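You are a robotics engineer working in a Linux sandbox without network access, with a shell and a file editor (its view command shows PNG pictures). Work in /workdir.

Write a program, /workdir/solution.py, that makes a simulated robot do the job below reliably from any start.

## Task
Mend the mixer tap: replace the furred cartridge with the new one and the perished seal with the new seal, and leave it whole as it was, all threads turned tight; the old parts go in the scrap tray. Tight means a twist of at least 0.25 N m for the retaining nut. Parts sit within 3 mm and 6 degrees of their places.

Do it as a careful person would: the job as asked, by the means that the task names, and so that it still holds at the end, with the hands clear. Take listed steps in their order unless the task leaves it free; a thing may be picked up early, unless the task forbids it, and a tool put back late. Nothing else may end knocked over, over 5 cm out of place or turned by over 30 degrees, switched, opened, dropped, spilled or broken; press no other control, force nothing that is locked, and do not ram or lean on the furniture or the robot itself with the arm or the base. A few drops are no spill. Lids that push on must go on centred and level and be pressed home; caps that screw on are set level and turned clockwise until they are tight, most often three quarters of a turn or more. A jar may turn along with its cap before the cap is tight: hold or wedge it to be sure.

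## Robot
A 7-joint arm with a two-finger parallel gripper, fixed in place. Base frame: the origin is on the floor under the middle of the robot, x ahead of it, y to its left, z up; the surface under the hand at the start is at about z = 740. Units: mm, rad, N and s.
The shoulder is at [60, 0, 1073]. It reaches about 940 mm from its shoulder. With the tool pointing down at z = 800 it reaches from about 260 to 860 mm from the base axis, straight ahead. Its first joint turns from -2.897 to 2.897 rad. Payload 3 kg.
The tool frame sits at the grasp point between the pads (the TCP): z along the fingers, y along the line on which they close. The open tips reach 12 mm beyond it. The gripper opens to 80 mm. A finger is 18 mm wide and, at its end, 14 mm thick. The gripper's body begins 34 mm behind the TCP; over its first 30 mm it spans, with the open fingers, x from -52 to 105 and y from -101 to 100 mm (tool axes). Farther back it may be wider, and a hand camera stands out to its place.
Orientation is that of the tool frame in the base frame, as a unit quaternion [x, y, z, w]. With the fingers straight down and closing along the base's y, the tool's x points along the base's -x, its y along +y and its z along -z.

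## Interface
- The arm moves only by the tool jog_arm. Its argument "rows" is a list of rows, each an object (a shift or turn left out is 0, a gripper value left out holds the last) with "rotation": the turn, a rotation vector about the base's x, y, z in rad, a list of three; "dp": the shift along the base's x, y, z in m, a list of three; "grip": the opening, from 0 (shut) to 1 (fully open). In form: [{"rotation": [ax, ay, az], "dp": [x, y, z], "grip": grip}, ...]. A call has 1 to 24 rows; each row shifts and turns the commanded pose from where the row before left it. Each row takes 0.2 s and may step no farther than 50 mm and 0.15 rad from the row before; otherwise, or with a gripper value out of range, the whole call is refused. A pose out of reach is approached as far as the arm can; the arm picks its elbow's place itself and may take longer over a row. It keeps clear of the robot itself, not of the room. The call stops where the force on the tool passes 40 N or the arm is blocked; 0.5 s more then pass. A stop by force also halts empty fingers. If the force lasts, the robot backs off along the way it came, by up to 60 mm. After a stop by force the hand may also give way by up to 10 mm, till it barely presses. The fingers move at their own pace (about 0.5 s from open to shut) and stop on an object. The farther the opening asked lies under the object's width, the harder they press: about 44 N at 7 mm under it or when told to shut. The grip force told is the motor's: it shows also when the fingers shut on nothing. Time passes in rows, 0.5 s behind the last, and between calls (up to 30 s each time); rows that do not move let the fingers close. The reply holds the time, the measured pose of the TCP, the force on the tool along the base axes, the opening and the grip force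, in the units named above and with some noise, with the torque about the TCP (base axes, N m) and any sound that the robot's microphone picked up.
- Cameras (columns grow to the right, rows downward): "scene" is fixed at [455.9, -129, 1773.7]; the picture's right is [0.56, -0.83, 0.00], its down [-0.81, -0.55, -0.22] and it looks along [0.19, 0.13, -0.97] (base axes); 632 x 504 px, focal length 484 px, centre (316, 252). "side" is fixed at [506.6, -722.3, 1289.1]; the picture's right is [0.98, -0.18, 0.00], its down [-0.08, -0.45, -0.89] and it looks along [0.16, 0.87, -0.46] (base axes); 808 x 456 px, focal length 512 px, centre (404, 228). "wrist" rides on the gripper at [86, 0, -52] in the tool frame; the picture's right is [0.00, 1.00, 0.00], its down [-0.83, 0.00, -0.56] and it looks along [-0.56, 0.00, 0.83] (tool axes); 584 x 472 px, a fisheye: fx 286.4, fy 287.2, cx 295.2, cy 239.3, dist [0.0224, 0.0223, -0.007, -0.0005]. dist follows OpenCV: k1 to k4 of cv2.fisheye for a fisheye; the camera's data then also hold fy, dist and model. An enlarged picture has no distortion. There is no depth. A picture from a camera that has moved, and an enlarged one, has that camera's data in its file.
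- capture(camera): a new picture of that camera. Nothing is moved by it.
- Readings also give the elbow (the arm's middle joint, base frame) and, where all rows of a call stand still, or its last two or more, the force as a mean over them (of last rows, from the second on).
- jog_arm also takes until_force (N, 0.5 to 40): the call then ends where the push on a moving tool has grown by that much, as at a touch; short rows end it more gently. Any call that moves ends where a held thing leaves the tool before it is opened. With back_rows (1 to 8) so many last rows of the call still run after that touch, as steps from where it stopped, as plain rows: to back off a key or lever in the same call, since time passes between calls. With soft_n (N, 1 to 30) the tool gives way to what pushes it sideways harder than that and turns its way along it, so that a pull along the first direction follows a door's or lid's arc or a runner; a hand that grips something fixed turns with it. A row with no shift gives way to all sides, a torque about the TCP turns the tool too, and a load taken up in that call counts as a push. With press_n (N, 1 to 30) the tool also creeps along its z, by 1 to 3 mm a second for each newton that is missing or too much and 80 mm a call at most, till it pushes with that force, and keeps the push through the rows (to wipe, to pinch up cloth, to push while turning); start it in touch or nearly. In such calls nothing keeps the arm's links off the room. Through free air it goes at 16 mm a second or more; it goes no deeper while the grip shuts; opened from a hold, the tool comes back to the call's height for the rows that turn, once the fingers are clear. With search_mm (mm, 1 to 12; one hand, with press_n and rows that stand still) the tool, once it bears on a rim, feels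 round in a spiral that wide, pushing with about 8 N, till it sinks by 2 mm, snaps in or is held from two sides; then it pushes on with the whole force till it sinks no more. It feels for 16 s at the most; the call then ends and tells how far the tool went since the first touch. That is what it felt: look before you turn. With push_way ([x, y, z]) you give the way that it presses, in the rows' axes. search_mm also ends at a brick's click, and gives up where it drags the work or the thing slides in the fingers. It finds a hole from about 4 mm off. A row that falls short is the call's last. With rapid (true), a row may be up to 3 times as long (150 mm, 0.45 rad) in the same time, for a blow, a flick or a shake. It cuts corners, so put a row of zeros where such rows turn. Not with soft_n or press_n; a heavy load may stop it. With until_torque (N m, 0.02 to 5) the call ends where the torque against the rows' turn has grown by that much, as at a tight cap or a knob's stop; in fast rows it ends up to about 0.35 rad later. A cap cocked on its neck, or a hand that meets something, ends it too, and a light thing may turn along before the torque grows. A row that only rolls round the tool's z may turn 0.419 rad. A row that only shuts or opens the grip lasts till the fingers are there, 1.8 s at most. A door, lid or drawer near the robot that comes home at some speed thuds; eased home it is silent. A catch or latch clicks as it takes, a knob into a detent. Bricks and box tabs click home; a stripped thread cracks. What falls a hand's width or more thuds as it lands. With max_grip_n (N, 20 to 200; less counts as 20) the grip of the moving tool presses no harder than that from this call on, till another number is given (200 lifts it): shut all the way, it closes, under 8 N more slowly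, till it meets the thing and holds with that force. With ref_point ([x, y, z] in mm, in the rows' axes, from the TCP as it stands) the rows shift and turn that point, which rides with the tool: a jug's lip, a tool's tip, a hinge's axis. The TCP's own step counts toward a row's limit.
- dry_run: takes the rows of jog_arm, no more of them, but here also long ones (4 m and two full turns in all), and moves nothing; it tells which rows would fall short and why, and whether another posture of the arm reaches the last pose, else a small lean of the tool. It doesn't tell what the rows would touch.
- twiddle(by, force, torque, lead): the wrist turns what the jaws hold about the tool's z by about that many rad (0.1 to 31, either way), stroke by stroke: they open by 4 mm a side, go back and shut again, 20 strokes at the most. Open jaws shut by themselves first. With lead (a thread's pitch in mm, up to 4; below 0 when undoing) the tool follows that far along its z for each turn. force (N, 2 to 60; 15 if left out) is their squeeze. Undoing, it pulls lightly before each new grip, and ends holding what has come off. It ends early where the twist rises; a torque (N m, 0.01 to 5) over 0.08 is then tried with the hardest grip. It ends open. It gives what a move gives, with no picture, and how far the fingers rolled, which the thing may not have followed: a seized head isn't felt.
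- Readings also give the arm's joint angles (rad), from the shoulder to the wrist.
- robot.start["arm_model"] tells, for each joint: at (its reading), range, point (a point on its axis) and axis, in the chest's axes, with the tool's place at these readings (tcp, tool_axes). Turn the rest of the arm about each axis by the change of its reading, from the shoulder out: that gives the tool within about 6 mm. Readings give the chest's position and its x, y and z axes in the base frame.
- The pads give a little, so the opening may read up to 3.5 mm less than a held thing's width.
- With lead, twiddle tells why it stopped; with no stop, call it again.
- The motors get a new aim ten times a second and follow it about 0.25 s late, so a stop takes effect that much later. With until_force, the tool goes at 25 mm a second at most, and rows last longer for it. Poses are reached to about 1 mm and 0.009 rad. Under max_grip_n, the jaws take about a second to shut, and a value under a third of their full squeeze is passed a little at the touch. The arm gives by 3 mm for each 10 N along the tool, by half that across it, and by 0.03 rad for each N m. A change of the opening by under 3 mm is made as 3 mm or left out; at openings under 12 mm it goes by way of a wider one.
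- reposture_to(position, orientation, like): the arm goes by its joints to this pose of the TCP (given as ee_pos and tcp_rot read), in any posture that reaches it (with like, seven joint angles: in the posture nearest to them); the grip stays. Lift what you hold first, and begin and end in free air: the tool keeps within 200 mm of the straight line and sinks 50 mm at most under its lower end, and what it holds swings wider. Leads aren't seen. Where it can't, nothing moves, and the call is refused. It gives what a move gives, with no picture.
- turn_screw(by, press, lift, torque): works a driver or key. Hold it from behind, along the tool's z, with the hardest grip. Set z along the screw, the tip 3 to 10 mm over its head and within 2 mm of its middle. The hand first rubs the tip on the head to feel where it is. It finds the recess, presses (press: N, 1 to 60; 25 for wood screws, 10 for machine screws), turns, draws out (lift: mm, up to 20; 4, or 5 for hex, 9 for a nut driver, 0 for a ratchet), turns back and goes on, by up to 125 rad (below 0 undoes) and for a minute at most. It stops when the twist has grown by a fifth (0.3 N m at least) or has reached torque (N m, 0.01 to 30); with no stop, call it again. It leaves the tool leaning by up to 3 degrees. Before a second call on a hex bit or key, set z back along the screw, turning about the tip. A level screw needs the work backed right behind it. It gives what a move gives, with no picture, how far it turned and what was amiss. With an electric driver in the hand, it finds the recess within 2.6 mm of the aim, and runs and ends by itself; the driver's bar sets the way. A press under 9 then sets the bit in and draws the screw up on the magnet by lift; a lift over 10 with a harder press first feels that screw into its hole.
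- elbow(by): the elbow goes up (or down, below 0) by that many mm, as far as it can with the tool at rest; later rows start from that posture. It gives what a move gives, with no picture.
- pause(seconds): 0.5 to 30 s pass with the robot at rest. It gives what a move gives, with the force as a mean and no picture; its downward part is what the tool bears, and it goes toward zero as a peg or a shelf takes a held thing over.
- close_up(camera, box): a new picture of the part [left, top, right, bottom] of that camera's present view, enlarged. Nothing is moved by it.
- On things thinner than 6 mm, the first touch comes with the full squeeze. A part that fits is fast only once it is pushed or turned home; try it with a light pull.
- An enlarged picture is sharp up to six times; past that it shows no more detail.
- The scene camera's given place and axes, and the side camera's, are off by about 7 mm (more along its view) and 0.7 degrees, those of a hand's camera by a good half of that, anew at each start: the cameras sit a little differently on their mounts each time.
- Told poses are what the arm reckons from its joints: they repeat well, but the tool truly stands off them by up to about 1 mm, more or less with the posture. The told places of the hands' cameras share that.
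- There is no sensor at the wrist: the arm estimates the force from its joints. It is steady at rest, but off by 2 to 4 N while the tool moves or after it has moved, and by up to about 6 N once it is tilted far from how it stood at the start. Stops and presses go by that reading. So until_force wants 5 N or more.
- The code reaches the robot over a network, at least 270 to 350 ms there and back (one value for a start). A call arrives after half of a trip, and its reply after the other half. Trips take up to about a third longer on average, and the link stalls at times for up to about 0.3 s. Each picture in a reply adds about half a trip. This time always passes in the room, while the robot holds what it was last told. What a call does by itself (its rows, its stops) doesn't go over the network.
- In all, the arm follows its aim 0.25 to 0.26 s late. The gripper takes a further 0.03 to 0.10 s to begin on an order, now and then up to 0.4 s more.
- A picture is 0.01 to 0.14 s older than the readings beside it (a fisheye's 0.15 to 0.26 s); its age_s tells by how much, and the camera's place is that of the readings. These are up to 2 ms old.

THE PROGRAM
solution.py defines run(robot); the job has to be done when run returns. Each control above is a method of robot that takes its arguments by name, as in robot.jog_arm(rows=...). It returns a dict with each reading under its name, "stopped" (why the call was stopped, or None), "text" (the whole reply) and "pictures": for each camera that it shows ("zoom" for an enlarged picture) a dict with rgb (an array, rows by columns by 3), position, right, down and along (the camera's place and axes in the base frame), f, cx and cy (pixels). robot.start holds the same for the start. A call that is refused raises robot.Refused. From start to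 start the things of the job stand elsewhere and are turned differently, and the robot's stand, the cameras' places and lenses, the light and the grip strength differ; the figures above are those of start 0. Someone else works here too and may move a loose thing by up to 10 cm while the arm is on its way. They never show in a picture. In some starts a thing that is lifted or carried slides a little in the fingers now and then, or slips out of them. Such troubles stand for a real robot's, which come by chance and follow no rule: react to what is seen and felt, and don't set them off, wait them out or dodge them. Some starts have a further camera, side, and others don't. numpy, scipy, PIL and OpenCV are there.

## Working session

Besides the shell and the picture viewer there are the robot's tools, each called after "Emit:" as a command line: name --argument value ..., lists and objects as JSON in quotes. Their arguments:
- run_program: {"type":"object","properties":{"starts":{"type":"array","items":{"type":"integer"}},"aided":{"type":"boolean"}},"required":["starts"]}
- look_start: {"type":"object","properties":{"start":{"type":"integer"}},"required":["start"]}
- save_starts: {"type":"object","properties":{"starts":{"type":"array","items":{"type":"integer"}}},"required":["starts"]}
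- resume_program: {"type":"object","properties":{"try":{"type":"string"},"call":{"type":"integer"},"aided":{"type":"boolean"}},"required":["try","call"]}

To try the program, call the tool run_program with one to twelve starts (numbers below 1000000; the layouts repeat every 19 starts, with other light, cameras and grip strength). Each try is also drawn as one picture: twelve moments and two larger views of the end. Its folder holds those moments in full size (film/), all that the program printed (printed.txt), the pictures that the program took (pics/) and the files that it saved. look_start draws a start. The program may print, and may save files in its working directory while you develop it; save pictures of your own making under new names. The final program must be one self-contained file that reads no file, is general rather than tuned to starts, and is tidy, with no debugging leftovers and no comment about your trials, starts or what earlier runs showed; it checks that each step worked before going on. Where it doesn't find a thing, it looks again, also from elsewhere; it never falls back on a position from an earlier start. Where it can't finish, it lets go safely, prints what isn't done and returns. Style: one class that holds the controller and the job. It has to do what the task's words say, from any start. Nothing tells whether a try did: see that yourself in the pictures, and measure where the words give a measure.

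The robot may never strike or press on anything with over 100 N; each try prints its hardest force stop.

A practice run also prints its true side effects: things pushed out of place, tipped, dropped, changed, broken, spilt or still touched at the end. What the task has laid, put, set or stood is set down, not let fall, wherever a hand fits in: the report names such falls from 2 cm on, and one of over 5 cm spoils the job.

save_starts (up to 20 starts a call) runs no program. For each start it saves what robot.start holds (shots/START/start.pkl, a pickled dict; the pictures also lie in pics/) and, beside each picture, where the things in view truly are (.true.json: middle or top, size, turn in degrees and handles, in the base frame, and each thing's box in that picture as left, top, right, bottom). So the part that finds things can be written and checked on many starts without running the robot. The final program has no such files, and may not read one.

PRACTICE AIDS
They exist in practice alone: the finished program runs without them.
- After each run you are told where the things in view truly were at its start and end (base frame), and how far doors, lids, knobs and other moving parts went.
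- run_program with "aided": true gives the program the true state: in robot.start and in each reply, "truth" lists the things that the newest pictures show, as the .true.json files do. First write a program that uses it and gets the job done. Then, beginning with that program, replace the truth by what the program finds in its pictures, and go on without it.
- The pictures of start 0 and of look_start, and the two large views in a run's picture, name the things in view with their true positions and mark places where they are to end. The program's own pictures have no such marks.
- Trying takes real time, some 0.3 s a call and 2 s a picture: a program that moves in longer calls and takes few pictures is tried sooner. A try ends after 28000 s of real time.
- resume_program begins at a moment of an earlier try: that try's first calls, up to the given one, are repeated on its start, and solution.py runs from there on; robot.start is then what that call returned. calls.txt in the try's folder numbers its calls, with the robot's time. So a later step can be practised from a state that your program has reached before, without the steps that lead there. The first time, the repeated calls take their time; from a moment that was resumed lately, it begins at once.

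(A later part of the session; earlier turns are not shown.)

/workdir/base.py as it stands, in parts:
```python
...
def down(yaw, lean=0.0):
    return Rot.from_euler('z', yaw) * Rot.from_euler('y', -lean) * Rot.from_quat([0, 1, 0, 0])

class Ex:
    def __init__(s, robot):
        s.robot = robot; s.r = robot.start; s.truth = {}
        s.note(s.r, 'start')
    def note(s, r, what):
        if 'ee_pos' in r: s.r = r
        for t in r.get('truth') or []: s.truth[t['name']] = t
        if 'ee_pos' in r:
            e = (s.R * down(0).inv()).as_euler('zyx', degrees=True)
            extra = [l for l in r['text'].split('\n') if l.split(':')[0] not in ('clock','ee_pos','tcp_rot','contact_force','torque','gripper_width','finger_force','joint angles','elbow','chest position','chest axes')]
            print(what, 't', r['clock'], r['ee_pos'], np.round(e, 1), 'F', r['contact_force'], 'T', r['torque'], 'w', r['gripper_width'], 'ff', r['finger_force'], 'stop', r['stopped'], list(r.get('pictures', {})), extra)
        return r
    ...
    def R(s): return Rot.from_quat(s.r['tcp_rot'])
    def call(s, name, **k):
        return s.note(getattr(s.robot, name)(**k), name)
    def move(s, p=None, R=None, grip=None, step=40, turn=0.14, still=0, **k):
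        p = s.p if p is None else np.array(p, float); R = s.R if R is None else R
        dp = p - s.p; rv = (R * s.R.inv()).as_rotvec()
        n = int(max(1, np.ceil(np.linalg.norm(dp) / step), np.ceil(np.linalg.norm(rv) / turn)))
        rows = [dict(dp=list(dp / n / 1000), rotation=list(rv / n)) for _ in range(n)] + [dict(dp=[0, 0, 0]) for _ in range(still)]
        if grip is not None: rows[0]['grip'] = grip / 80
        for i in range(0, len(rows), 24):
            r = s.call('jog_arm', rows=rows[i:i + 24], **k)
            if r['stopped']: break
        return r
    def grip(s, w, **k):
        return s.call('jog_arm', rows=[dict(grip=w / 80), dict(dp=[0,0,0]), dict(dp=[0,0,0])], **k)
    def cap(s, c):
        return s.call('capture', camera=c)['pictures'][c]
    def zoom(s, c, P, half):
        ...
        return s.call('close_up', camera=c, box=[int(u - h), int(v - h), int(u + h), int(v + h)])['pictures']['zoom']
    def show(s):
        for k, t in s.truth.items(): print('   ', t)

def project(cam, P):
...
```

View /workdir/tmp/m1.png

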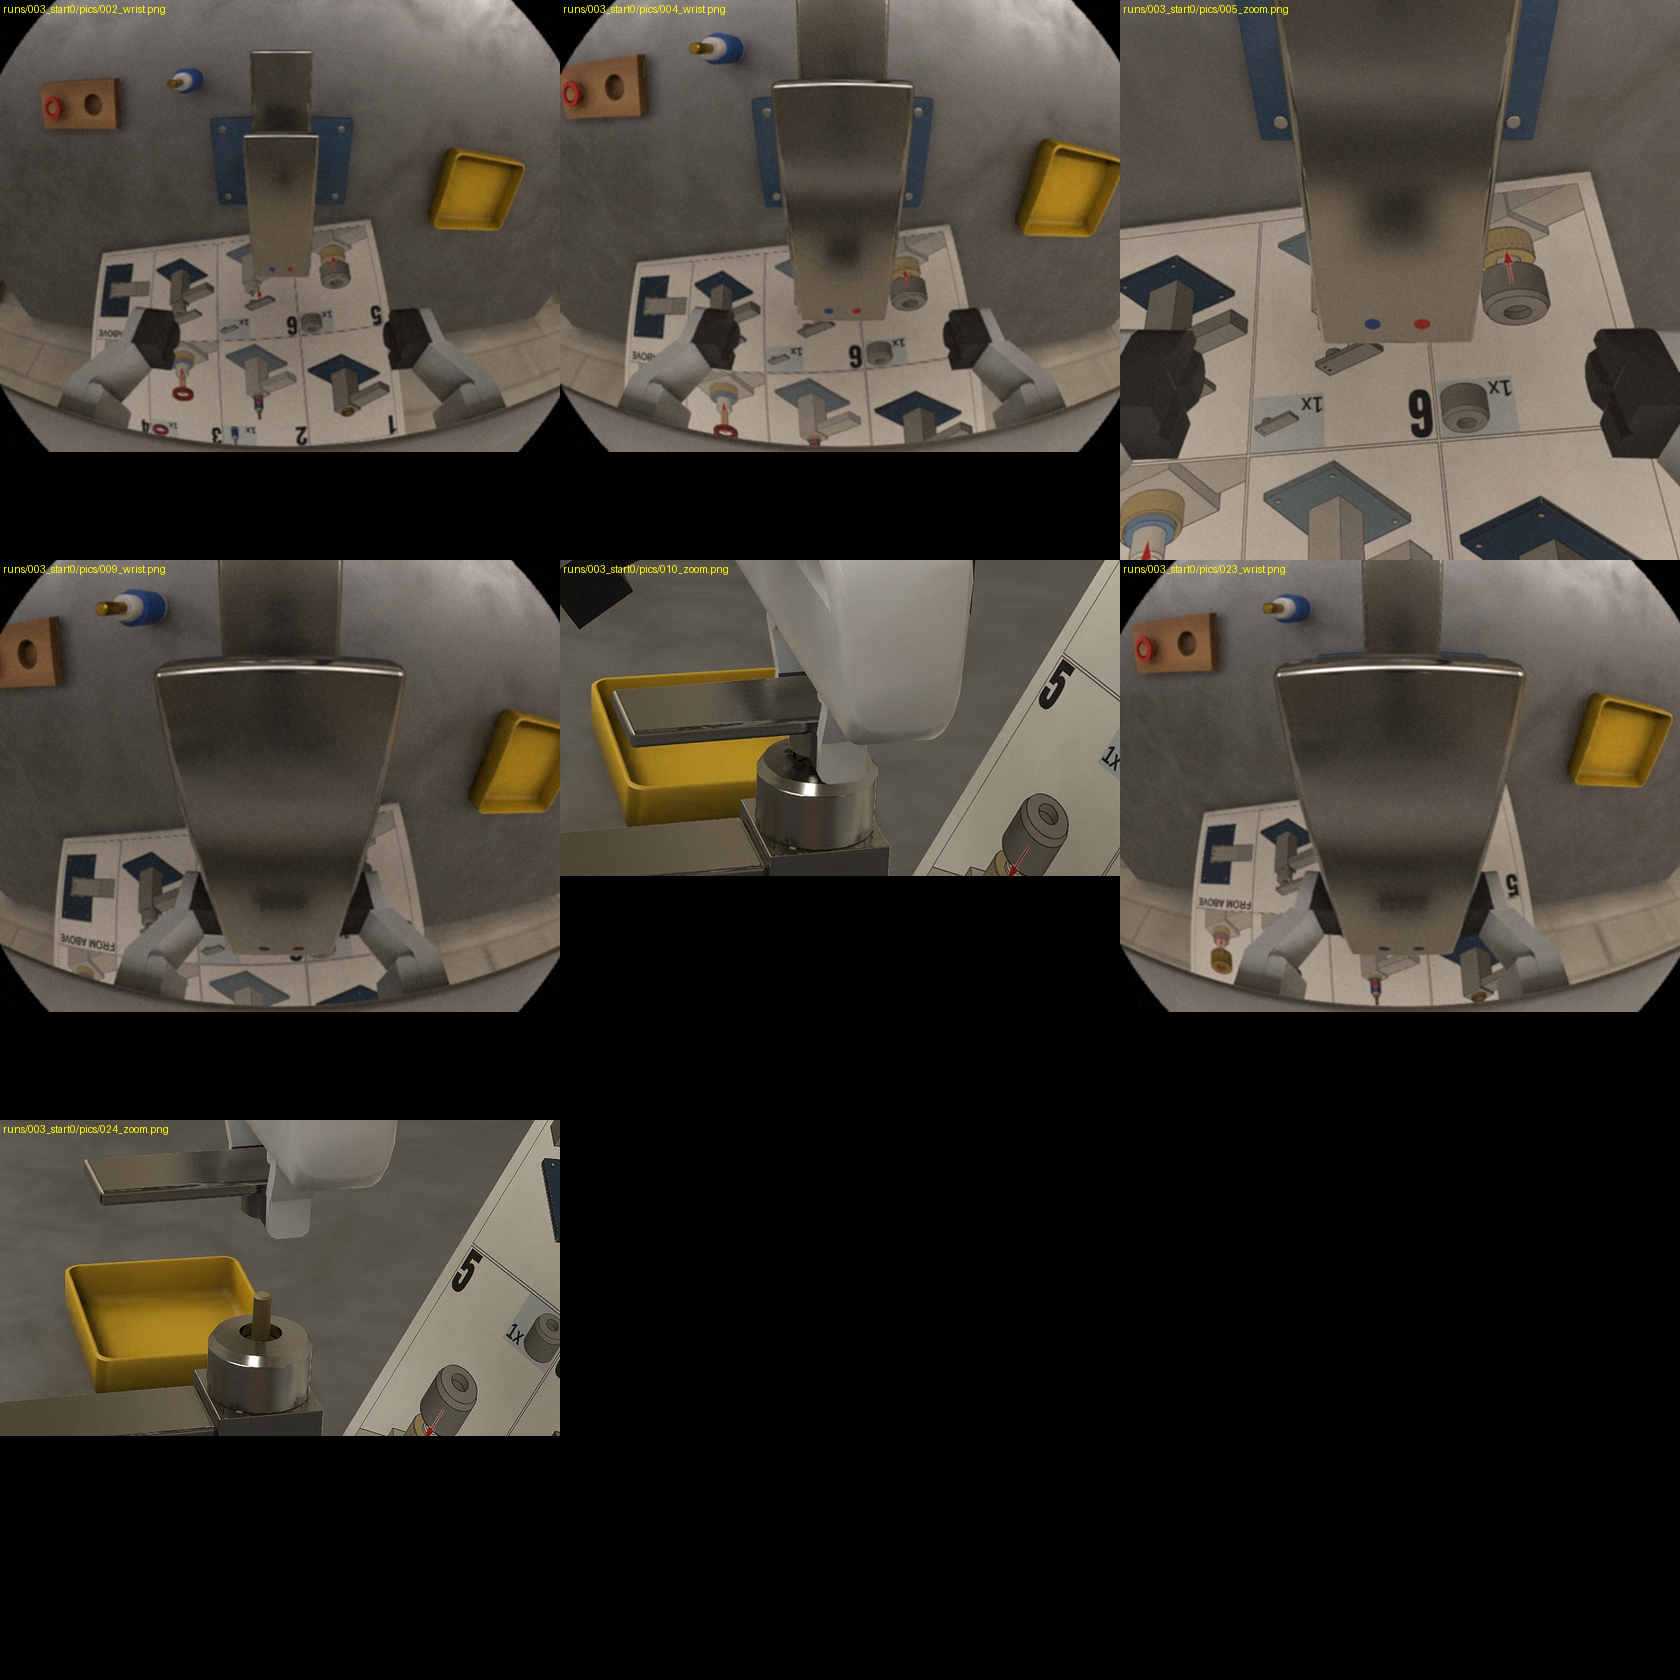

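```bash
cd /workdir && cat > montage.py <<'E'
import sys
from PIL import Image, ImageDraw
def montage(files,out,W=1500,h=330):
    ims=[]
    for f in files:
        i=Image.open(f).convert('RGB') if isinstance(f,str) else Image.fromarray(f)
        i=i.resize((int(i.width*h/i.height),h),Image.LANCZOS)
        if isinstance(f,str): ImageDraw.Draw(i).text((3,3),f.replace('runs/','').replace('pics/','').replace('.png','')[-40:],fill=(255,255,0))
        ims.append(i)
    pos=[];x=y=0;mx=0
    for i in ims:
        if x+i.width>W and x>0: x=0;y+=h
        pos.append((x,y));x+=i.width;mx=max(mx,x)
    M=Image.new('RGB',(mx,y+h))
    for i,p in zip(ims,pos): M.paste(i,p)
    M.save(out)
if __name__=='__main__':
    montage(sys.argv[4:],sys.argv[1],int(sys.argv[2]),int(sys.argv[3]))
E
python3 - <<'E'
s=open('/workdir/base.py').read()
s=s.replace("'chest position','chest axes')]","'chest position','chest axes') and not l.startswith('joints allow')]")
s=s.replace(", list(r.get('pictures', {})), extra)",", *extra)")
open('/workdir/base.py','w').write(s)
E
cat > step.py <<'E'
def run(robot):
    e = Ex(robot)
    rng=np.random.default_rng(0)
    c=e.p.copy()
    def go(d,still=0):
        nonlocal c
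        c=c+d
        r=robot.jog_arm(rows=[dict(dp=list(np.array(d)/1000))]+[dict(dp=[0,0,0])]*still)
        e.r=r
        print(np.round(d,1),still,'err',np.round(np.array(r['ee_pos'])-c,2), r['tcp_rot'], r['contact_force'],r['clock'])
    for i in range(4): go(np.array([40,0,-20.]))
    for i in range(5): go(np.zeros(3))
    for i in range(8): go(np.array([0,.3,0]))
    for i in range(8): go(np.array([0,-.3,0]))
    for i in range(6): go(np.array([0.3,0,0]))
    for i in range(6): go(np.array([0,0,-.3]))
    for i in range(6): go(np.array([0,0,-3.]))
    for i in range(6): go(np.array([0,0,3.]),3)
    for i in range(6): go(rng.normal(size=3)*10,0); go(np.zeros(3),3)
    for i in range(3):
        r=robot.pause(seconds=1); print(r['ee_pos']-c, r['tcp_rot'], r['contact_force'])
    for i in range(3):
        r=robot.capture(camera='wrist'); print({k:v for k,v in r.items() if k not in ('pictures','truth')},{k:v for k,v in r['pictures']['wrist'].items() if k!='rgb'})
    print(robot.dry_run(rows=[dict(dp=[.5,0,0])]))
    print(robot.dry_run(rows=[dict(dp=[.05,0,0])]))
    print(robot.dry_run(rows=[dict(rotation=[0,0,1]),dict(rotation=[0,0,-4])]))
E
cat base.py step.py > solution.py
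```

```text
(no output)
```

Emit:
run_program --starts '[0]' --aided true

```text
start 0: the program ran to its end; ended at 79 s after 70 calls; force stops 0; side effects: none; picture: runs/004_start0/film.png
truly, at the start (base frame, mm): new cartridge middle [637.0, -55.0, 776.0], turned 141.0 degrees; new seal middle [639.0, -239.0, 765.0], turned -99.0 degrees; trim dome middle [738.0, 40.0, 873.0], turned -90.0 degrees; mixer handle middle [709.0, 40.0, 902.0], turned -90.0 degrees; scrap top [763.0, 310.0, 744.0], turned -92.0 degrees; spares block middle [643.0, -211.0, 753.0], turned -99.0 degrees
truly, at the end (base frame, mm): new cartridge middle [637.0, -55.0, 776.0], turned 141.0 degrees; new seal middle [639.0, -239.0, 765.0], turned -99.0 degrees; trim dome middle [738.0, 40.0, 873.0], turned -90.0 degrees; mixer handle middle [709.0, 40.0, 902.0], turned -90.0 degrees; scrap top [763.0, 310.0, 744.0], turned -92.0 degrees; spares block middle [643.0, -211.0, 753.0], turned -99.0 degrees; tap leaflet middle [943.0, -34.0, 873.0], turned -81.0 degrees; scrap tray middle [763.0, 310.0, 754.0], turned -92.0 degrees
76.0], 'size': [25.0, 25.0, 72.0], 'yaw': 141.0, 'tilt': 0, 'foot_top_z': [740.0, 812.0]}, {'name': 'new seal', 'centre': [639.0, -239.0, 765.0], 'size': [28.0, 28.0, 5.0], 'yaw': -99.0, 'tilt': 0, 'foot_top_z': [763.0, 768.0]}, {'name': 'trim dome', 'centre': [738.0, 40.0, 873.0], 'size': [47.0, 47.0, 29.0], 'yaw': -90.0, 'tilt': 0, 'foot_top_z': [858.0, 887.0]}, {'name': 'mixer handle', 'centre': [709.0, 40.0, 902.0], 'size': [39.0, 98.0, 22.0], 'yaw': -90.0, 'tilt': 0, 'foot_top_z': [891.0, 913.0]}, {'name': 'scrap', 'top': [763.0, 310.0, 744.0], 'size': [124.0, 104.0], 'yaw': -92.0}, {'name': 'spares block', 'centre': [643.0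, -211.0, 753.0], 'size': [120.0, 60.0, 27.0], 'yaw': -99.0, 'tilt': 0, 'foot_top_z': [740.0, 767.0]}, {'name': 'tap leaflet', 'centre': [943.0, -34.0, 873.0], 'size': [420.0, 193.0, 265.0], 'yaw': -81.0, 'tilt': 0, 'foot_top_z': [740.0, 1005.0]}, {'name': 'scrap tray', 'centre': [763.0, 310.0, 754.0], 'size': [130.0, 110.0, 28.0], 'yaw': -92.0, 'tilt': 0, 'foot_top_z': [740.0, 768.0]}], 'pictures': {}}
{'stopped': None, 'text': 'would fall short: row 2 (row 2: joint 2, 7 at its end (1 is at the shoulder); short by 2.0 mm and 0.175 rad; another posture of the arm reaches the last pose)', 'would fall short': 'row 2 (row 2: joint 2, 7 at its end (1 is at the shoulder); short by 2.0 mm and 0.175 rad; another posture of the arm reaches the last pose)', 'truth': [{'name': 'new cartridge', 'centre': [637.0, -55.0, 776.0], 'size': [25.0, 25.0, 72.0], 'yaw': 141.0, 'tilt': 0, 'foot_top_z': [740.0, 812.0]}, {'name': 'new seal', 'centre': [639.0, -239.0, 765.0], 'size': [28.0, 28.0, 5.0], 'yaw': -99.0, 'tilt': 0, 'foot_top_z': [763.0, 768.0]}, {'name': 'trim dome', 'centre': [738.0, 40.0, 873.0], 'size': [47.0, 47.0, 29.0], 'yaw': -90.0, 'tilt': 0, 'foot_top_z': [858.0, 887.0]}, {'name': 'mixer handle', 'centre': [709.0, 40.0, 902.0], 'size': [39.0, 98.0, 22.0], 'yaw': -90.0, 'tilt': 0, 'foot_top_z': [891.0, 913.0]}, {'name': 'scrap', 'top': [763.0, 310.0, 744.0], 'size': [124.0, 104.0], 'yaw': -92.0}, {'name': 'spares block', 'centre': [643.0, -211.0, 753.0], 'size': [120.0, 60.0, 27.0], 'yaw': -99.0, 'tilt': 0, 'foot_top_z': [740.0, 767.0]}, {'name': 'tap leaflet', 'centre': [943.0, -34.0, 873.0], 'size': [420.0, 193.0, 265.0], 'yaw': -81.0, 'tilt': 0, 'foot_top_z': [740.0, 1005.0]}, {'name': 'scrap tray', 'centre': [763.0, 310.0, 754.0], 'size': [130.0, 110.0, 28.0], 'yaw': -92.0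, 'tilt': 0, 'foot_top_z': [740.0, 768.0]}], 'pictures': {}}
```

```bash
cd /workdir && head -66 $(ls -d runs/* | tail -1)/printed.txt | cut -c1-200
```

```text
start t 0.0 [493.5, 34.9, 1090.2] [ 0.  0. -0.] F [0.0, 0.0, 0.0] T [0.0, 0.0, 0.0] w 80.0 ff 0.1 stop None
[ 40.   0. -20.] 0 err [ 0.1  0.2 -0.6] [0.0, 1.0, 0.0, -0.002] [0.4, 0.6, 0.3] 0.9
[ 40.   0. -20.] 0 err [ 0.4  0.  -0.6] [0.0, 1.0, 0.0, -0.001] [-0.3, -0.3, 0.7] 2.1
[ 40.   0. -20.] 0 err [-0.5  0.5  0.3] [0.0, 1.0, 0.0, -0.001] [0.0, 0.6, 0.8] 3.1
[ 40.   0. -20.] 0 err [-0.2  0.6  0.7] [0.0, 1.0, 0.0, -0.001] [-0.5, 0.0, 1.2] 4.2
[0. 0. 0.] 0 err [-0.6  0.8  0.1] [0.0, 1.0, 0.0, 0.0] [-0.5, 0.2, 0.7] 5.2
[0. 0. 0.] 0 err [-0.6  0.8  0.1] [0.0, 1.0, 0.0, 0.0] [-0.5, 0.2, 0.7] 6.2
[0. 0. 0.] 0 err [-0.6  0.8  0.1] [0.0, 1.0, 0.0, 0.0] [-0.5, 0.2, 0.6] 7.2
[0. 0. 0.] 0 err [-0.6  0.8  0.1] [0.0, 1.0, 0.0, 0.0] [-0.5, 0.2, 0.7] 8.2
[0. 0. 0.] 0 err [-0.6  0.8  0.1] [0.0, 1.0, 0.0, 0.0] [-0.5, 0.2, 0.7] 9.2
[0.  0.3 0. ] 0 err [-0.6  0.5  0.1] [0.0, 1.0, 0.0, 0.0] [-0.5, 0.2, 0.6] 10.2
[0.  0.3 0. ] 0 err [-0.6  0.2  0.1] [0.0, 1.0, 0.0, 0.0] [-0.5, 0.2, 0.7] 11.2
[0.  0.3 0. ] 0 err [-0.6 -0.1  0.1] [0.0, 1.0, 0.0, 0.0] [-0.6, 0.2, 0.7] 12.2
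[0.  0.3 0. ] 0 err [0.3 0.2 0.1] [0.0, 1.0, 0.0, 0.0] [-0.6, 0.1, 0.9] 13.2
[0.  0.3 0. ] 0 err [-0.2  0.4  0. ] [0.0, 1.0, 0.0, 0.0] [-0.6, -0.1, 0.5] 14.4
[0.  0.3 0. ] 0 err [-0.1  0.3  0.1] [0.0, 1.0, 0.0, 0.0] [-0.3, -0.2, 0.6] 15.5
[0.  0.3 0. ] 0 err [-0.1  0.   0.1] [0.0, 1.0, 0.0, 0.0] [-0.3, -0.1, 0.6] 16.5
[0.  0.3 0. ] 0 err [-0.1 -0.3  0.1] [0.0, 1.0, 0.0, 0.0] [-0.3, -0.1, 0.6] 17.5
[ 0.  -0.3  0. ] 0 err [-0.1  0.   0.1] [0.0, 1.0, 0.0, 0.0] [-0.3, -0.1, 0.6] 18.5
[ 0.  -0.3  0. ] 0 err [-0.1  0.3  0.1] [0.0, 1.0, 0.0, 0.0] [-0.3, -0.1, 0.5] 19.5
[ 0.  -0.3  0. ] 0 err [-0.1  0.6  0.1] [0.0, 1.0, 0.0, 0.0] [-0.3, -0.2, 0.5] 20.6
[ 0.  -0.3  0. ] 0 err [0.3 0.2 0.2] [0.0, 1.0, 0.0, 0.0] [0.0, 0.1, 0.6] 21.6
[ 0.  -0.3  0. ] 0 err [0.3 0.6 0.2] [0.0, 1.0, 0.0, 0.0] [0.0, 0.0, 0.6] 22.6
[ 0.  -0.3  0. ] 0 err [0.3 0.9 0.2] [0.0, 1.0, 0.0, 0.0] [0.0, 0.0, 0.6] 23.7
[ 0.  -0.3  0. ] 0 err [-0.6  0.3  0.2] [0.0, 1.0, 0.0, 0.0] [-0.1, 0.4, 0.6] 24.7
[ 0.  -0.3  0. ] 0 err [ 0.1 -0.2  0.2] [0.0, 1.0, 0.0, 0.0] [0.0, 0.5, 0.4] 25.7
[0.3 0.  0. ] 0 err [-0.1 -0.2  0.2] [0.0, 1.0, 0.0, 0.0] [0.0, 0.5, 0.4] 26.7
[0.3 0.  0. ] 0 err [-0.4 -0.2  0.2] [0.0, 1.0, 0.0, 0.0] [0.0, 0.4, 0.5] 27.7
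[0.3 0.  0. ] 0 err [-0.1  0.7  0. ] [0.0, 1.0, 0.0, 0.0] [-0.1, 0.5, 0.1] 28.7
[0.3 0.  0. ] 0 err [-0.4  0.6  0.1] [0.0, 1.0, 0.0, 0.0] [-0.1, 0.6, 0.1] 29.8
[0.3 0.  0. ] 0 err [-0.7  0.6  0. ] [0.0, 1.0, 0.0, 0.0] [-0.1, 0.5, 0.1] 30.8
[0.3 0.  0. ] 0 err [0.3 0.1 0.1] [0.0, 1.0, 0.0, 0.0] [-0.3, 0.8, -0.1] 31.8
[ 0.   0.  -0.3] 0 err [0.3 0.1 0.5] [0.0, 1.0, 0.0, 0.0] [-0.3, 0.8, -0.1] 32.8
[ 0.   0.  -0.3] 0 err [ 0.2  0.1 -0.3] [0.0, 1.0, 0.0, 0.0] [-0.5, 0.6, 0.2] 33.8
[ 0.   0.  -0.3] 0 err [0.2 0.1 0.1] [0.0, 1.0, 0.0, 0.0] [-0.5, 0.6, 0.3] 34.8
[ 0.   0.  -0.3] 0 err [0.2 0.1 0.4] [0.0, 1.0, 0.0, 0.0] [-0.5, 0.6, 0.3] 35.8
[ 0.   0.  -0.3] 0 err [ 0.3  0.3 -0.5] [0.0, 1.0, 0.0, 0.0] [-0.3, 0.6, 0.1] 36.8
[ 0.   0.  -0.3] 0 err [ 0.3  0.3 -0. ] [0.0, 1.0, 0.0, 0.0] [-0.3, 0.6, 0.1] 37.8
[ 0.  0. -3.] 0 err [ 0.4  0.1 -0.7] [0.0, 1.0, 0.0, 0.0] [-0.1, 0.6, 0.1] 38.9
[ 0.  0. -3.] 0 err [-0.3 -0.1 -0. ] [0.0, 1.0, 0.0, 0.0] [0.6, 0.2, 0.1] 39.9
[ 0.  0. -3.] 0 err [-0.3  0.3 -0.5] [0.0, 1.0, 0.0, 0.0] [0.6, 0.5, 0.6] 40.9
[ 0.  0. -3.] 0 err [ 0.   0.2 -0. ] [0.0, 1.0, 0.0, 0.0] [0.8, 0.2, 1.2] 42.0
[ 0.  0. -3.] 0 err [-0.1  0.2 -0.3] [0.0, 1.0, 0.0, 0.0] [0.7, 0.3, 1.5] 43.0
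[ 0.  0. -3.] 0 err [ 0.   0.4 -0.1] [0.0, 1.0, 0.0, 0.0] [0.9, 0.2, 1.2] 44.0
[0. 0. 3.] 3 err [-0.2  0.3 -0.3] [0.0, 1.0, 0.0, 0.0] [0.5, 0.4, 0.9] 45.6
[0. 0. 3.] 3 err [-0.1  0.4 -0.4] [0.0, 1.0, 0.0, 0.0] [0.2, 0.2, 0.3] 47.2
[0. 0. 3.] 3 err [ 0.1  0.3 -0.2] [0.0, 1.0, 0.0, 0.0] [0.6, 0.5, 0.5] 48.8
[0. 0. 3.] 3 err [ 0.   0.3 -0.2] [0.0, 1.0, 0.0, 0.0] [0.1, 0.2, 1.0] 50.4
[0. 0. 3.] 3 err [ 0.   0.7 -0.1] [0.0, 1.0, 0.0, 0.0] [0.0, 0.1, 0.2] 52.0
[0. 0. 3.] 3 err [ 0.   0.5 -0.2] [0.0, 1.0, 0.0, 0.0] [0.0, 0.3, -0.1] 53.6
[ 1.3 -1.3  6.4] 0 err [-0.26  0.12 -0.5 ] [0.0, 1.0, 0.0, 0.0] [-0.2, 0.2, 0.6] 54.7
[0. 0. 0.] 3 err [-0.26  0.22 -0.6 ] [0.0, 1.0, 0.0, 0.0] [-0.2, 0.3, 0.6] 56.3
[ 1.  -5.4  3.6] 0 err [-0.61 -0.02 -0.42] [0.0, 1.0, 0.0, 0.0] [-0.3, 0.5, -0.2] 57.3
[0. 0. 0.] 3 err [-0.61  0.28 -0.62] [0.0, 1.0, 0.0, 0.0] [-0.2, 0.6, -0.2] 58.9
[13.   9.5 -7. ] 0 err [-0.35  0.41 -0.68] [0.0, 1.0, 0.0, -0.001] [-0.1, 1.0, 0.6] 59.9
[0. 0. 0.] 3 err [-0.45  0.31 -0.48] [0.0, 1.0, 0.0, 0.0] [-0.1, 1.0, 0.5] 61.5
[-12.7  -6.2   0.4] 0 err [0.11 0.54 0.5 ] [0.0, 1.0, 0.0, 0.001] [-0.2, 0.9, 0.4] 62.6
[0. 0. 0.] 3 err [0.11 0.64 0.2 ] [0.0, 1.0, 0.0, 0.0] [-0.1, 1.0, 0.3] 64.2
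[-23.3  -2.2 -12.5] 0 err [ 0.76  0.63 -0.04] [0.0, 1.0, 0.0, 0.0] [-0.9, 0.4, 0.3] 66.0
[0. 0. 0.] 3 err [-0.44 -0.27 -0.24] [0.0, 1.0, 0.0, 0.0] [-0.3, 0.3, 0.3] 68.3
[-7.3 -5.4 -3.2] 0 err [-0.62  0.27  0.33] [0.0, 1.0, 0.0, 0.001] [0.7, 0.2, 1.1] 69.3
[0. 0. 0.] 3 err [-0.62  0.47  0.33] [0.0, 1.0, 0.0, 0.0] [0.8, 0.2, 1.2] 70.9
[-0.61910783  0.47018383  0.32602655] [0.0, 1.0, 0.0, 0.0] [0.8, 0.3, 1.2]
[-0.61910783  0.47018383  0.32602655] [0.0, 1.0, 0.0, 0.0] [0.8, 0.4, 1.2]
[-0.61910783  0.47018383  0.32602655] [0.0, 1.0, 0.0, 0.0] [0.8, 0.3, 1.2]
{'stopped': None, 'text': 'taken', 'taken': ''} {'position': array([ 539.7,   23.6, 1048.5]), 'right': array([-7.e-04,  1.e+00,  5.e-04]), 'down': array([8.277e-01, 3.000e-04, 5.612e-01]), 'along': ar
```

```bash
cd /workdir && python3 - <<'E'
s=open('/workdir/base.py').read()
s=s.replace("s.note(s.r, 'start')","s.note(s.r, 'start'); s.sync()\n    def sync(s): s.c = s.p; s.cR = s.R")
s=s.replace("""p = s.p if p is None else np.array(p, float); R = s.R if R is None else R
        dp = p - s.p; rv = (R * s.R.inv()).as_rotvec()""","""p = s.c if p is None else np.array(p, float); R = s.cR if R is None else R
        dp = p - s.c; rv = (R * s.cR.inv()).as_rotvec(); s.c = p; s.cR = R""")
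s=s.replace("if r['stopped']: break","if r['stopped']: s.sync(); break")
s=s.replace("""        for k, t in s.truth.items(): print('   ', t)""","""        for k, t in s.truth.items():
            if not names or any(n in k for n in names): print('   ', *t.values())""").replace("def show(s)","def show(s, *names)")
open('/workdir/base.py','w').write(s)
E
cat > step.py <<'E'
def run(robot):
    e = Ex(robot)
    A = np.array(e.truth['trim dome']['centre'][:2])
    e.move([A[0], A[1], 960], down(0), grip=60)
    e.move([A[0], A[1], 907], down(0), step=15)
    e.grip(0)
    e.move([A[0], A[1], 920], step=2)
    e.move([A[0], A[1], 960])
    e.move([580,180,960])
    e.move([580,180,775], down(0,0.19))
    e.cap('side'); e.show('handle')
    e.move([580,180,750], step=3, until_force=6)
    e.zoom('side', [560,180,760], 70); e.show('handle')
    e.grip(60)
    e.zoom('side', [560,180,760], 70); e.show('handle')
    e.move([580,180,800])
    e.zoom('side', [560,180,760], 50); e.show('handle')
    e.move([580,180,960], down(0))
    e.move([A[0], A[1], 960], grip=70)
    e.cap('wrist')
    e.move([A[0], A[1], 920], grip=70)
    e.zoom('wrist', [*A, 880], 40)
    e.move([A[0], A[1], 876], step=10)
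    e.grip(0)
    e.cap('wrist')
    for i in range(5):
        e.move(e.c+[0,0,1.5], still=2)
        if e.r['contact_force'][2]<-18: break
    e.zoom('side', [*A, 880], 60)
    e.show()
E
cat base.py step.py > solution.py
cat > last.sh <<'E'
#!/bin/bash
# last.sh W h : print log + montage of last run
d=$(ls -d runs/* | tail -1)
cut -c1-${3:-260} $d/printed.txt
python3 montage.py tmp/m1.png ${1:-1500} ${2:-300} $(ls $d/pics/*.png | grep -v /000_)
E
chmod +x last.sh
```

```text
(no output)
```

Emit:
run_program --starts '[0]' --aided true

```text
start 0: the program ran to its end; ended at 38 s after 28 calls; force stops 0; side effects: mx dome is still touched; picture: runs/005_start0/film.png
truly, at the start (base frame, mm): new cartridge middle [637.0, -55.0, 776.0], turned 141.0 degrees; new seal middle [639.0, -239.0, 765.0], turned -99.0 degrees; trim dome middle [738.0, 40.0, 873.0], turned -90.0 degrees; mixer handle middle [709.0, 40.0, 902.0], turned -90.0 degrees; scrap top [763.0, 310.0, 744.0], turned -92.0 degrees; spares block middle [643.0, -211.0, 753.0], turned -99.0 degrees
truly, at the end (base frame, mm): new cartridge middle [637.0, -55.0, 776.0], turned 141.0 degrees; new seal middle [639.0, -239.0, 765.0], turned -99.0 degrees; retaining nut middle [738.0, 40.0, 870.0], turned -90.0 degrees; trim dome middle [738.0, 40.0, 880.0], turned -90.0 degrees; mixer handle middle [553.0, 180.0, 747.0], turned -90.0 degrees; furred cartridge middle [738.0, 40.0, 870.0], turned -90.0 degrees; scrap top [763.0, 310.0, 744.0], turned -92.0 degrees; tap leaflet middle [943.0, -34.0, 873.0], turned -81.0 degrees; spares block middle [643.0, -211.0, 753.0], turned -99.0 degrees; scrap tray middle [763.0, 310.0, 754.0], turned -92.0 degrees
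.6, 0.7] T [0.18, 0.01, 0.01] w 59.5 ff 0.0 stop None mean force: [-0.07, -0.59, 0.69]
    mixer handle [553.0, 180.0, 747.0] [39.0, 98.0, 22.0] -90.0 13 [725.0, 768.0]
jog_arm t 19.5 [579.6, 179.6, 799.5] [ -0.1 -11.   -0.1] F [0.7, 0.1, -0.8] T [0.18, 0.15, 0.13] w 59.5 ff 0.0 stop None
    mixer handle [553.0, 180.0, 747.0] [39.0, 98.0, 22.0] -90.0 13 [725.0, 768.0]
jog_arm t 21.8 [579.8, 180.4, 960.4] [0.1 0.3 0.2] F [0.9, 0.7, 0.5] T [0.17, -0.06, 0.06] w 59.5 ff 0.1 stop None
jog_arm t 23.8 [737.7, 40.0, 960.0] [0.2 0.5 0.3] F [0.5, 0.6, -0.1] T [0.32, -0.02, -0.01] w 69.4 ff 0.0 stop None
jog_arm t 25.4 [737.5, 40.3, 920.2] [0.1 0.3 0.2] F [-1.3, -0.1, -0.5] T [0.13, -0.2, 0.1] w 69.4 ff 0.1 stop None
jog_arm t 27.7 [738.2, 40.1, 875.4] [0.1 0.3 0.2] F [0.1, 0.8, 1.7] T [-0.03, 0.15, 0.08] w 69.4 ff 0.0 stop None
jog_arm t 29.8 [738.1, 39.9, 875.4] [0.1 0.3 0.2] F [0.1, 0.8, 1.4] T [-0.02, 0.16, 0.1] w 46.4 ff 43.8 stop None mean force: [0.08, 0.73, 1.38]
jog_arm t 31.7 [738.1, 39.9, 875.4] [0.1 0.3 0.2] F [0.7, 0.9, -3.8] T [-0.02, 0.13, 0.1] w 46.4 ff 43.6 stop None mean force: [1.12, 0.95, -3.07]
jog_arm t 33.1 [738.1, 39.8, 878.6] [0.1 0.3 0.2] F [0.5, 0.6, 1.1] T [-0.18, 0.22, 0.09] w 46.4 ff 43.7 stop None mean force: [0.51, 0.55, 1.15] heard: pop
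jog_arm t 34.5 [738.0, 39.9, 880.4] [0.1 0.3 0.2] F [0.8, 0.7, 0.5] T [-0.23, 0.23, 0.12] w 46.4 ff 43.5 stop None mean force: [0.8, 0.7, 0.56]
jog_arm t 36.0 [737.9, 40.0, 881.2] [0.1 0.3 0.2] F [1.0, 0.6, 0.5] T [-0.26, 0.2, 0.08] w 46.4 ff 43.9 stop None mean force: [1.01, 0.66, 0.53]
jog_arm t 37.4 [737.8, 39.8, 883.2] [0.1 0.3 0.2] F [1.0, 0.7, 0.3] T [-0.16, 0.13, 0.02] w 46.4 ff 43.7 stop None mean force: [1.07, 0.74, 0.38]
    new cartridge [637.0, -55.0, 776.0] [25.0, 25.0, 72.0] 141.0 0 [740.0, 812.0]
    new seal [639.0, -239.0, 765.0] [28.0, 28.0, 5.0] -99.0 0 [763.0, 768.0]
    trim dome [738.0, 40.0, 880.0] [47.0, 47.0, 29.0] -90.0 0 [866.0, 895.0]
    mixer handle [553.0, 180.0, 747.0] [39.0, 98.0, 22.0] -90.0 13 [725.0, 768.0]
    scrap [763.0, 310.0, 744.0] [124.0, 104.0] -92.0
    spares block [643.0, -211.0, 753.0] [120.0, 60.0, 27.0] -99.0 0 [740.0, 767.0]
    tap leaflet [943.0, -34.0, 873.0] [420.0, 193.0, 265.0] -81.0 0 [740.0, 1005.0]
    scrap tray [763.0, 310.0, 754.0] [130.0, 110.0, 28.0] -92.0 0 [740.0, 768.0]
    furred cartridge [738.0, 40.0, 870.0] [25.0, 25.0, 72.0] -90.0 0 [834.0, 906.0]
    retaining nut [738.0, 40.0, 870.0] [39.0, 39.0, 20.0] -90.0 0 [860.0, 880.0]
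```

```bash
cd /workdir && ./last.sh 1600 300 | head -24
```

```text
start t 0.0 [493.5, 34.9, 1090.2] [ 0.  0. -0.] F [0.0, 0.0, 0.0] T [0.0, 0.0, 0.0] w 80.0 ff 0.1 stop None
jog_arm t 2.1 [737.1, 40.5, 960.5] [ 0.1  0.2 -0. ] F [-0.3, -0.1, 1.6] T [0.14, -0.06, 0.13] w 60.2 ff 0.0 stop None
jog_arm t 3.8 [737.6, 40.2, 907.3] [ 0.  0. -0.] F [-0.1, 0.5, 1.5] T [0.2, -0.05, 0.11] w 60.2 ff 0.0 stop None
jog_arm t 5.4 [737.6, 40.1, 907.2] [ 0.  0. -0.] F [0.0, 0.4, 1.4] T [0.2, -0.05, 0.1] w 38.4 ff 44.3 stop None mean force: [-0.04, 0.44, 1.37]
jog_arm t 7.6 [738.0, 40.2, 920.0] [ 0.  -0.1 -0. ] F [0.0, 1.2, -0.3] T [0.09, 0.03, -0.06] w 38.4 ff 44.0 stop None heard: pop
jog_arm t 8.7 [737.6, 40.3, 959.9] [ 0.   0.1 -0. ] F [0.5, 0.9, 0.1] T [-0.09, -0.08, 0.03] w 38.4 ff 44.2 stop None
jog_arm t 10.7 [579.1, 179.6, 960.2] [ 0.  -0.1 -0. ] F [0.1, -0.3, -0.1] T [0.18, -0.14, 0.03] w 38.4 ff 44.2 stop None
jog_arm t 12.8 [579.3, 180.1, 774.8] [ -0.  -11.   -0.1] F [-0.2, 0.3, 0.8] T [0.13, -0.03, 0.1] w 38.7 ff 44.4 stop None
    mixer handle [553.0, 180.0, 765.0] [39.0, 98.0, 22.0] -90.0 11 [745.0, 785.0]
jog_arm t 15.6 [579.7, 179.7, 757.7] [ -0.1 -11.   -0.1] F [-0.7, -0.9, 1.7] T [0.18, 0.01, 0.02] w 38.7 ff 44.4 stop stopped in row 8: the force on the tool changed by as much as was asked; the commanded pose now lies on the row's line, as far along as the to
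    mixer handle [553.0, 180.0, 747.0] [39.0, 98.0, 22.0] -90.0 11 [727.0, 768.0]
jog_arm t 17.9 [579.7, 179.7, 757.7] [ -0.1 -11.   -0.1] F [0.0, -0.6, 0.7] T [0.18, 0.01, 0.01] w 59.5 ff 0.0 stop None mean force: [-0.07, -0.59, 0.69]
    mixer handle [553.0, 180.0, 747.0] [39.0, 98.0, 22.0] -90.0 13 [725.0, 768.0]
jog_arm t 19.5 [579.6, 179.6, 799.5] [ -0.1 -11.   -0.1] F [0.7, 0.1, -0.8] T [0.18, 0.15, 0.13] w 59.5 ff 0.0 stop None
    mixer handle [553.0, 180.0, 747.0] [39.0, 98.0, 22.0] -90.0 13 [725.0, 768.0]
jog_arm t 21.8 [579.8, 180.4, 960.4] [0.1 0.3 0.2] F [0.9, 0.7, 0.5] T [0.17, -0.06, 0.06] w 59.5 ff 0.1 stop None
jog_arm t 23.8 [737.7, 40.0, 960.0] [0.2 0.5 0.3] F [0.5, 0.6, -0.1] T [0.32, -0.02, -0.01] w 69.4 ff 0.0 stop None
jog_arm t 25.4 [737.5, 40.3, 920.2] [0.1 0.3 0.2] F [-1.3, -0.1, -0.5] T [0.13, -0.2, 0.1] w 69.4 ff 0.1 stop None
jog_arm t 27.7 [738.2, 40.1, 875.4] [0.1 0.3 0.2] F [0.1, 0.8, 1.7] T [-0.03, 0.15, 0.08] w 69.4 ff 0.0 stop None
jog_arm t 29.8 [738.1, 39.9, 875.4] [0.1 0.3 0.2] F [0.1, 0.8, 1.4] T [-0.02, 0.16, 0.1] w 46.4 ff 43.8 stop None mean force: [0.08, 0.73, 1.38]
jog_arm t 31.7 [738.1, 39.9, 875.4] [0.1 0.3 0.2] F [0.7, 0.9, -3.8] T [-0.02, 0.13, 0.1] w 46.4 ff 43.6 stop None mean force: [1.12, 0.95, -3.07]
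jog_arm t 33.1 [738.1, 39.8, 878.6] [0.1 0.3 0.2] F [0.5, 0.6, 1.1] T [-0.18, 0.22, 0.09] w 46.4 ff 43.7 stop None mean force: [0.51, 0.55, 1.15] heard: pop
jog_arm t 34.5 [738.0, 39.9, 880.4] [0.1 0.3 0.2] F [0.8, 0.7, 0.5] T [-0.23, 0.23, 0.12] w 46.4 ff 43.5 stop None mean force: [0.8, 0.7, 0.56]
jog_arm t 36.0 [737.9, 40.0, 881.2] [0.1 0.3 0.2] F [1.0, 0.6, 0.5] T [-0.26, 0.2, 0.08] w 46.4 ff 43.9 stop None mean force: [1.01, 0.66, 0.53]
```

View /workdir/tmp/m1.png

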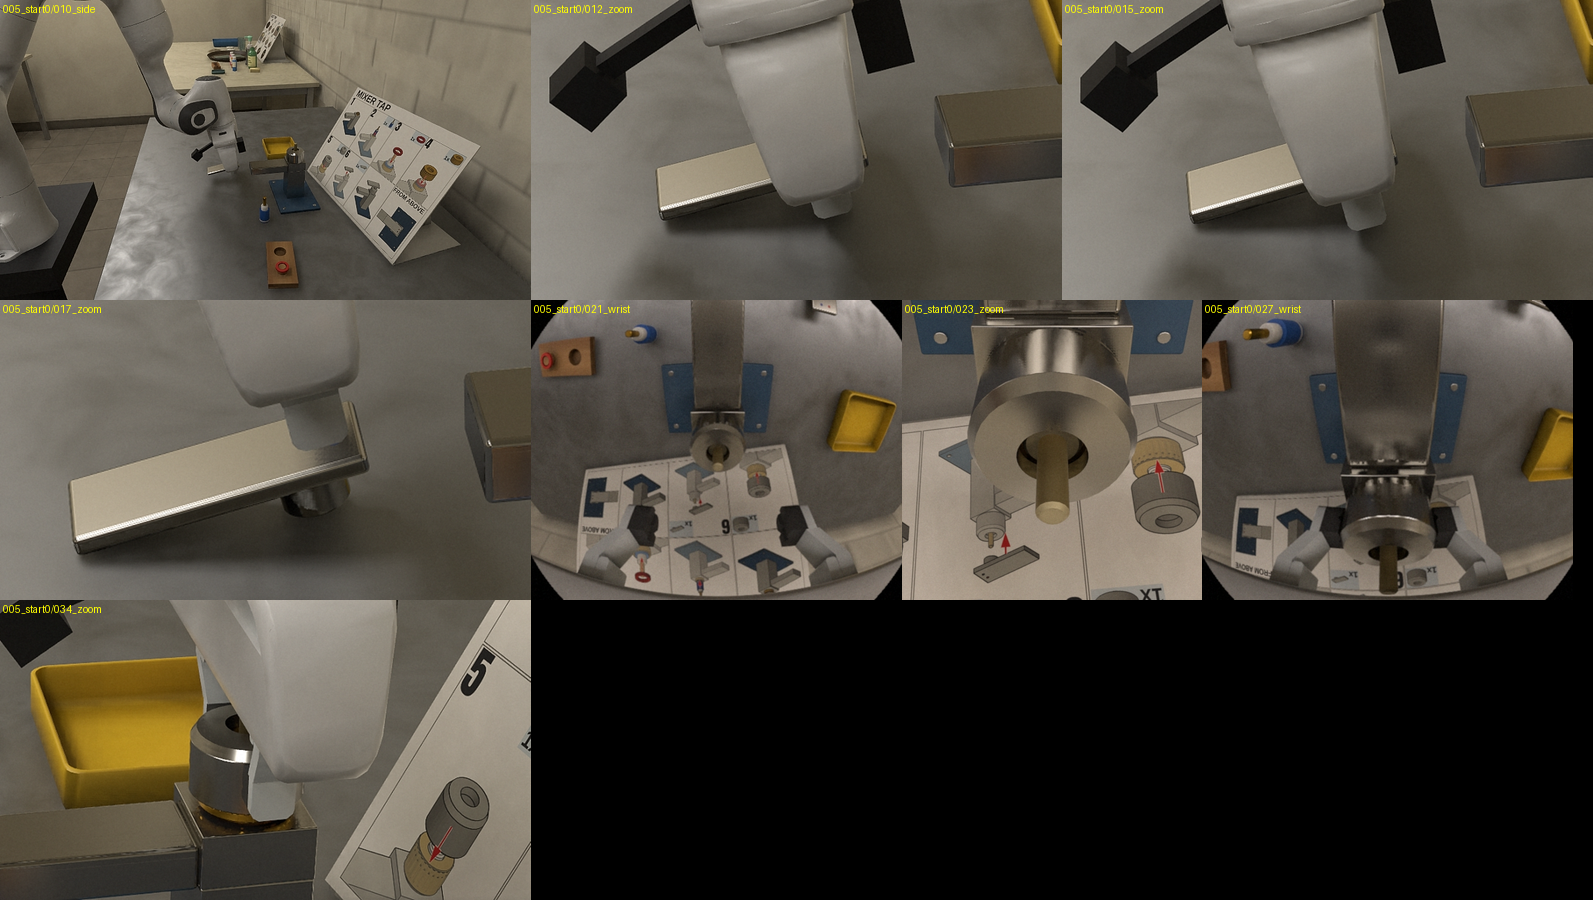

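```bash
cd /workdir && grep -o "stopped in row.*" runs/005_start0/printed.txt; cat > step.py <<'E'
def run(robot):
    e = Ex(robot)
    A = np.array([738.,40])
    e.move([A[0], A[1], 950], down(0), step=15)
    e.move([540,60,950])
    e.move([540,60,770])
    e.move([540,60,750], step=3, until_force=6)
    e.grip(70)
    e.move([540,60,820]); e.zoom('wrist',[540,60,760],40)
    e.move([540,60,960])
    e.move([A[0], A[1], 960], grip=60)
    e.move([A[0], A[1], 920])
    e.zoom('wrist', [*A, 880], 40)
    e.zoom('side', [*A, 880], 40)
    e.move([A[0], A[1], 873], step=10)
    e.grip(0)
    for i in range(12):
        e.move(R=down(0.1*(i+1)), still=2)
    e.zoom('side', [*A, 880], 60)
    e.show('nut')
    e.call('twiddle', by=-6, force=30, lead=-2)
    e.zoom('side', [*A, 880], 60)
    e.show('nut')
E
cat base.py step.py > solution.py
```

```text
stopped in row 8: the force on the tool changed by as much as was asked; the commanded pose now lies on the row's line, as far along as the tool got stopped in row 8: the force on the tool changed by as much as was asked; the commanded pose now lies on the row's line, as far along as the tool got
```

Emit:
resume_program --try "005_start0" --call 28 --aided true

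```text
start 0: the program ran to its end; ended at 112 s after 30 calls; force stops 0; side effects: none; picture: runs/006_start0/film.png
truly, at the start (base frame, mm): new cartridge middle [637.0, -55.0, 776.0], turned 141.0 degrees; new seal middle [639.0, -239.0, 765.0], turned -99.0 degrees; trim dome middle [738.0, 40.0, 873.0], turned -90.0 degrees; mixer handle middle [709.0, 40.0, 902.0], turned -90.0 degrees; scrap top [763.0, 310.0, 744.0], turned -92.0 degrees; spares block middle [643.0, -211.0, 753.0], turned -99.0 degrees
truly, at the end (base frame, mm): new cartridge middle [637.0, -55.0, 776.0], turned 141.0 degrees; new seal middle [639.0, -239.0, 765.0], turned -99.0 degrees; retaining nut middle [738.0, 40.0, 871.0], turned -37.0 degrees; trim dome middle [540.0, 60.0, 755.0], turned -90.0 degrees; mixer handle middle [553.0, 180.0, 747.0], turned -90.0 degrees; furred cartridge middle [738.0, 40.0, 870.0], turned -90.0 degrees; scrap top [763.0, 310.0, 744.0], turned -92.0 degrees; tap leaflet middle [943.0, -34.0, 873.0], turned -81.0 degrees; spares block middle [643.0, -211.0, 753.0], turned -99.0 degrees; scrap tray middle [763.0, 310.0, 754.0], turned -92.0 degrees
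40.7, 920.5] [ 0.1 -0.3 -0.1] F [0.6, 0.1, 0.3] T [0.34, 0.07, 0.09] w 60.5 ff 0.1 stop None
jog_arm t 56.5 [737.8, 40.4, 872.9] [ 0.1 -0.3 -0.2] F [-0.1, 1.8, 1.7] T [0.0, 0.0, 0.07] w 60.5 ff 0.0 stop None
jog_arm t 58.1 [737.7, 40.2, 873.1] [ 0.1 -0.3 -0.2] F [2.5, 1.9, 1.6] T [0.0, 0.14, 0.05] w 38.4 ff 44.2 stop None mean force: [-0.14, 1.73, 1.88]
jog_arm t 59.6 [737.7, 40.2, 873.1] [ 5.6 -0.1 -0.1] F [-2.4, 1.7, 3.3] T [-0.25, -0.17, 0.22] w 38.4 ff 44.2 stop None mean force: [-0.08, 1.76, 2.12]
jog_arm t 61.0 [737.7, 40.2, 873.1] [11.3 -0.1 -0.1] F [-2.3, 1.7, 2.7] T [0.09, -0.28, 0.26] w 38.4 ff 44.0 stop None mean force: [-0.22, 1.98, 1.82]
jog_arm t 62.4 [737.7, 40.2, 873.2] [17.  -0.1 -0.1] F [0.1, -0.4, 0.1] T [0.14, -0.3, 0.15] w 38.4 ff 44.1 stop None mean force: [0.36, -0.49, 0.75]
jog_arm t 63.8 [737.7, 40.1, 873.2] [22.8 -0.1 -0.1] F [1.7, 0.9, 0.6] T [0.11, 0.31, 0.17] w 38.4 ff 44.0 stop None mean force: [0.27, 0.9, 1.25]
jog_arm t 65.3 [737.7, 40.1, 873.2] [28.5 -0.1 -0.1] F [-0.2, -0.7, 0.3] T [0.24, -0.13, 0.14] w 38.4 ff 44.1 stop None mean force: [-0.18, -0.93, 0.88]
jog_arm t 66.8 [737.7, 40.1, 873.2] [34.3 -0.1 -0.1] F [-2.2, 0.2, 3.2] T [0.26, 0.22, 0.16] w 38.4 ff 43.7 stop None mean force: [0.22, 0.65, 1.79]
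jog_arm t 68.2 [737.7, 40.1, 873.3] [40.  -0.1 -0.1] F [-1.8, 0.5, 1.2] T [0.2, -0.27, 0.37] w 38.4 ff 44.0 stop None mean force: [-0.62, 0.5, 1.4]
jog_arm t 69.6 [737.7, 40.1, 873.3] [45.6 -0.2 -0.1] F [-2.0, -0.7, 2.8] T [0.23, 0.05, 0.31] w 38.4 ff 44.4 stop None mean force: [-0.3, -0.08, 1.91]
jog_arm t 71.0 [737.7, 40.1, 873.3] [51.4 -0.1  0. ] F [-0.6, -0.3, 2.7] T [0.09, 0.19, 0.09] w 38.4 ff 43.9 stop None mean force: [0.61, 0.1, 1.97]
jog_arm t 72.4 [737.8, 40.1, 873.3] [57.1 -0.1  0.1] F [0.4, 0.0, 2.0] T [0.0, 0.33, 0.14] w 38.4 ff 43.7 stop None mean force: [0.19, 0.26, 2.22]
jog_arm t 73.8 [737.8, 40.1, 873.4] [62.9 -0.1  0.1] F [-3.0, -0.4, 3.0] T [-0.02, -0.01, 0.2] w 38.4 ff 43.8 stop None mean force: [-0.34, 0.49, 1.6]
jog_arm t 75.2 [737.8, 40.1, 873.4] [68.5 -0.1  0.1] F [-1.2, 0.3, 1.2] T [0.01, 0.23, 0.16] w 38.4 ff 44.4 stop None mean force: [-0.57, 0.78, 0.94]
    retaining nut [738.0, 40.0, 870.0] [39.0, 39.0, 20.0] -22.0 0 [860.0, 880.0]
twiddle t 111.5 [737.6, 39.7, 875.4] [52.7  0.5  0.5] F [-0.2, 0.6, 1.2] T [0.16, 0.06, 0.09] w 59.5 ff 0.1 stop None mean force: [-0.25, 0.56, 1.27] fingers rolled: -6.004 strokes: 4
    retaining nut [738.0, 40.0, 871.0] [39.0, 39.0, 20.0] -37.0 0 [862.0, 881.0]
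```

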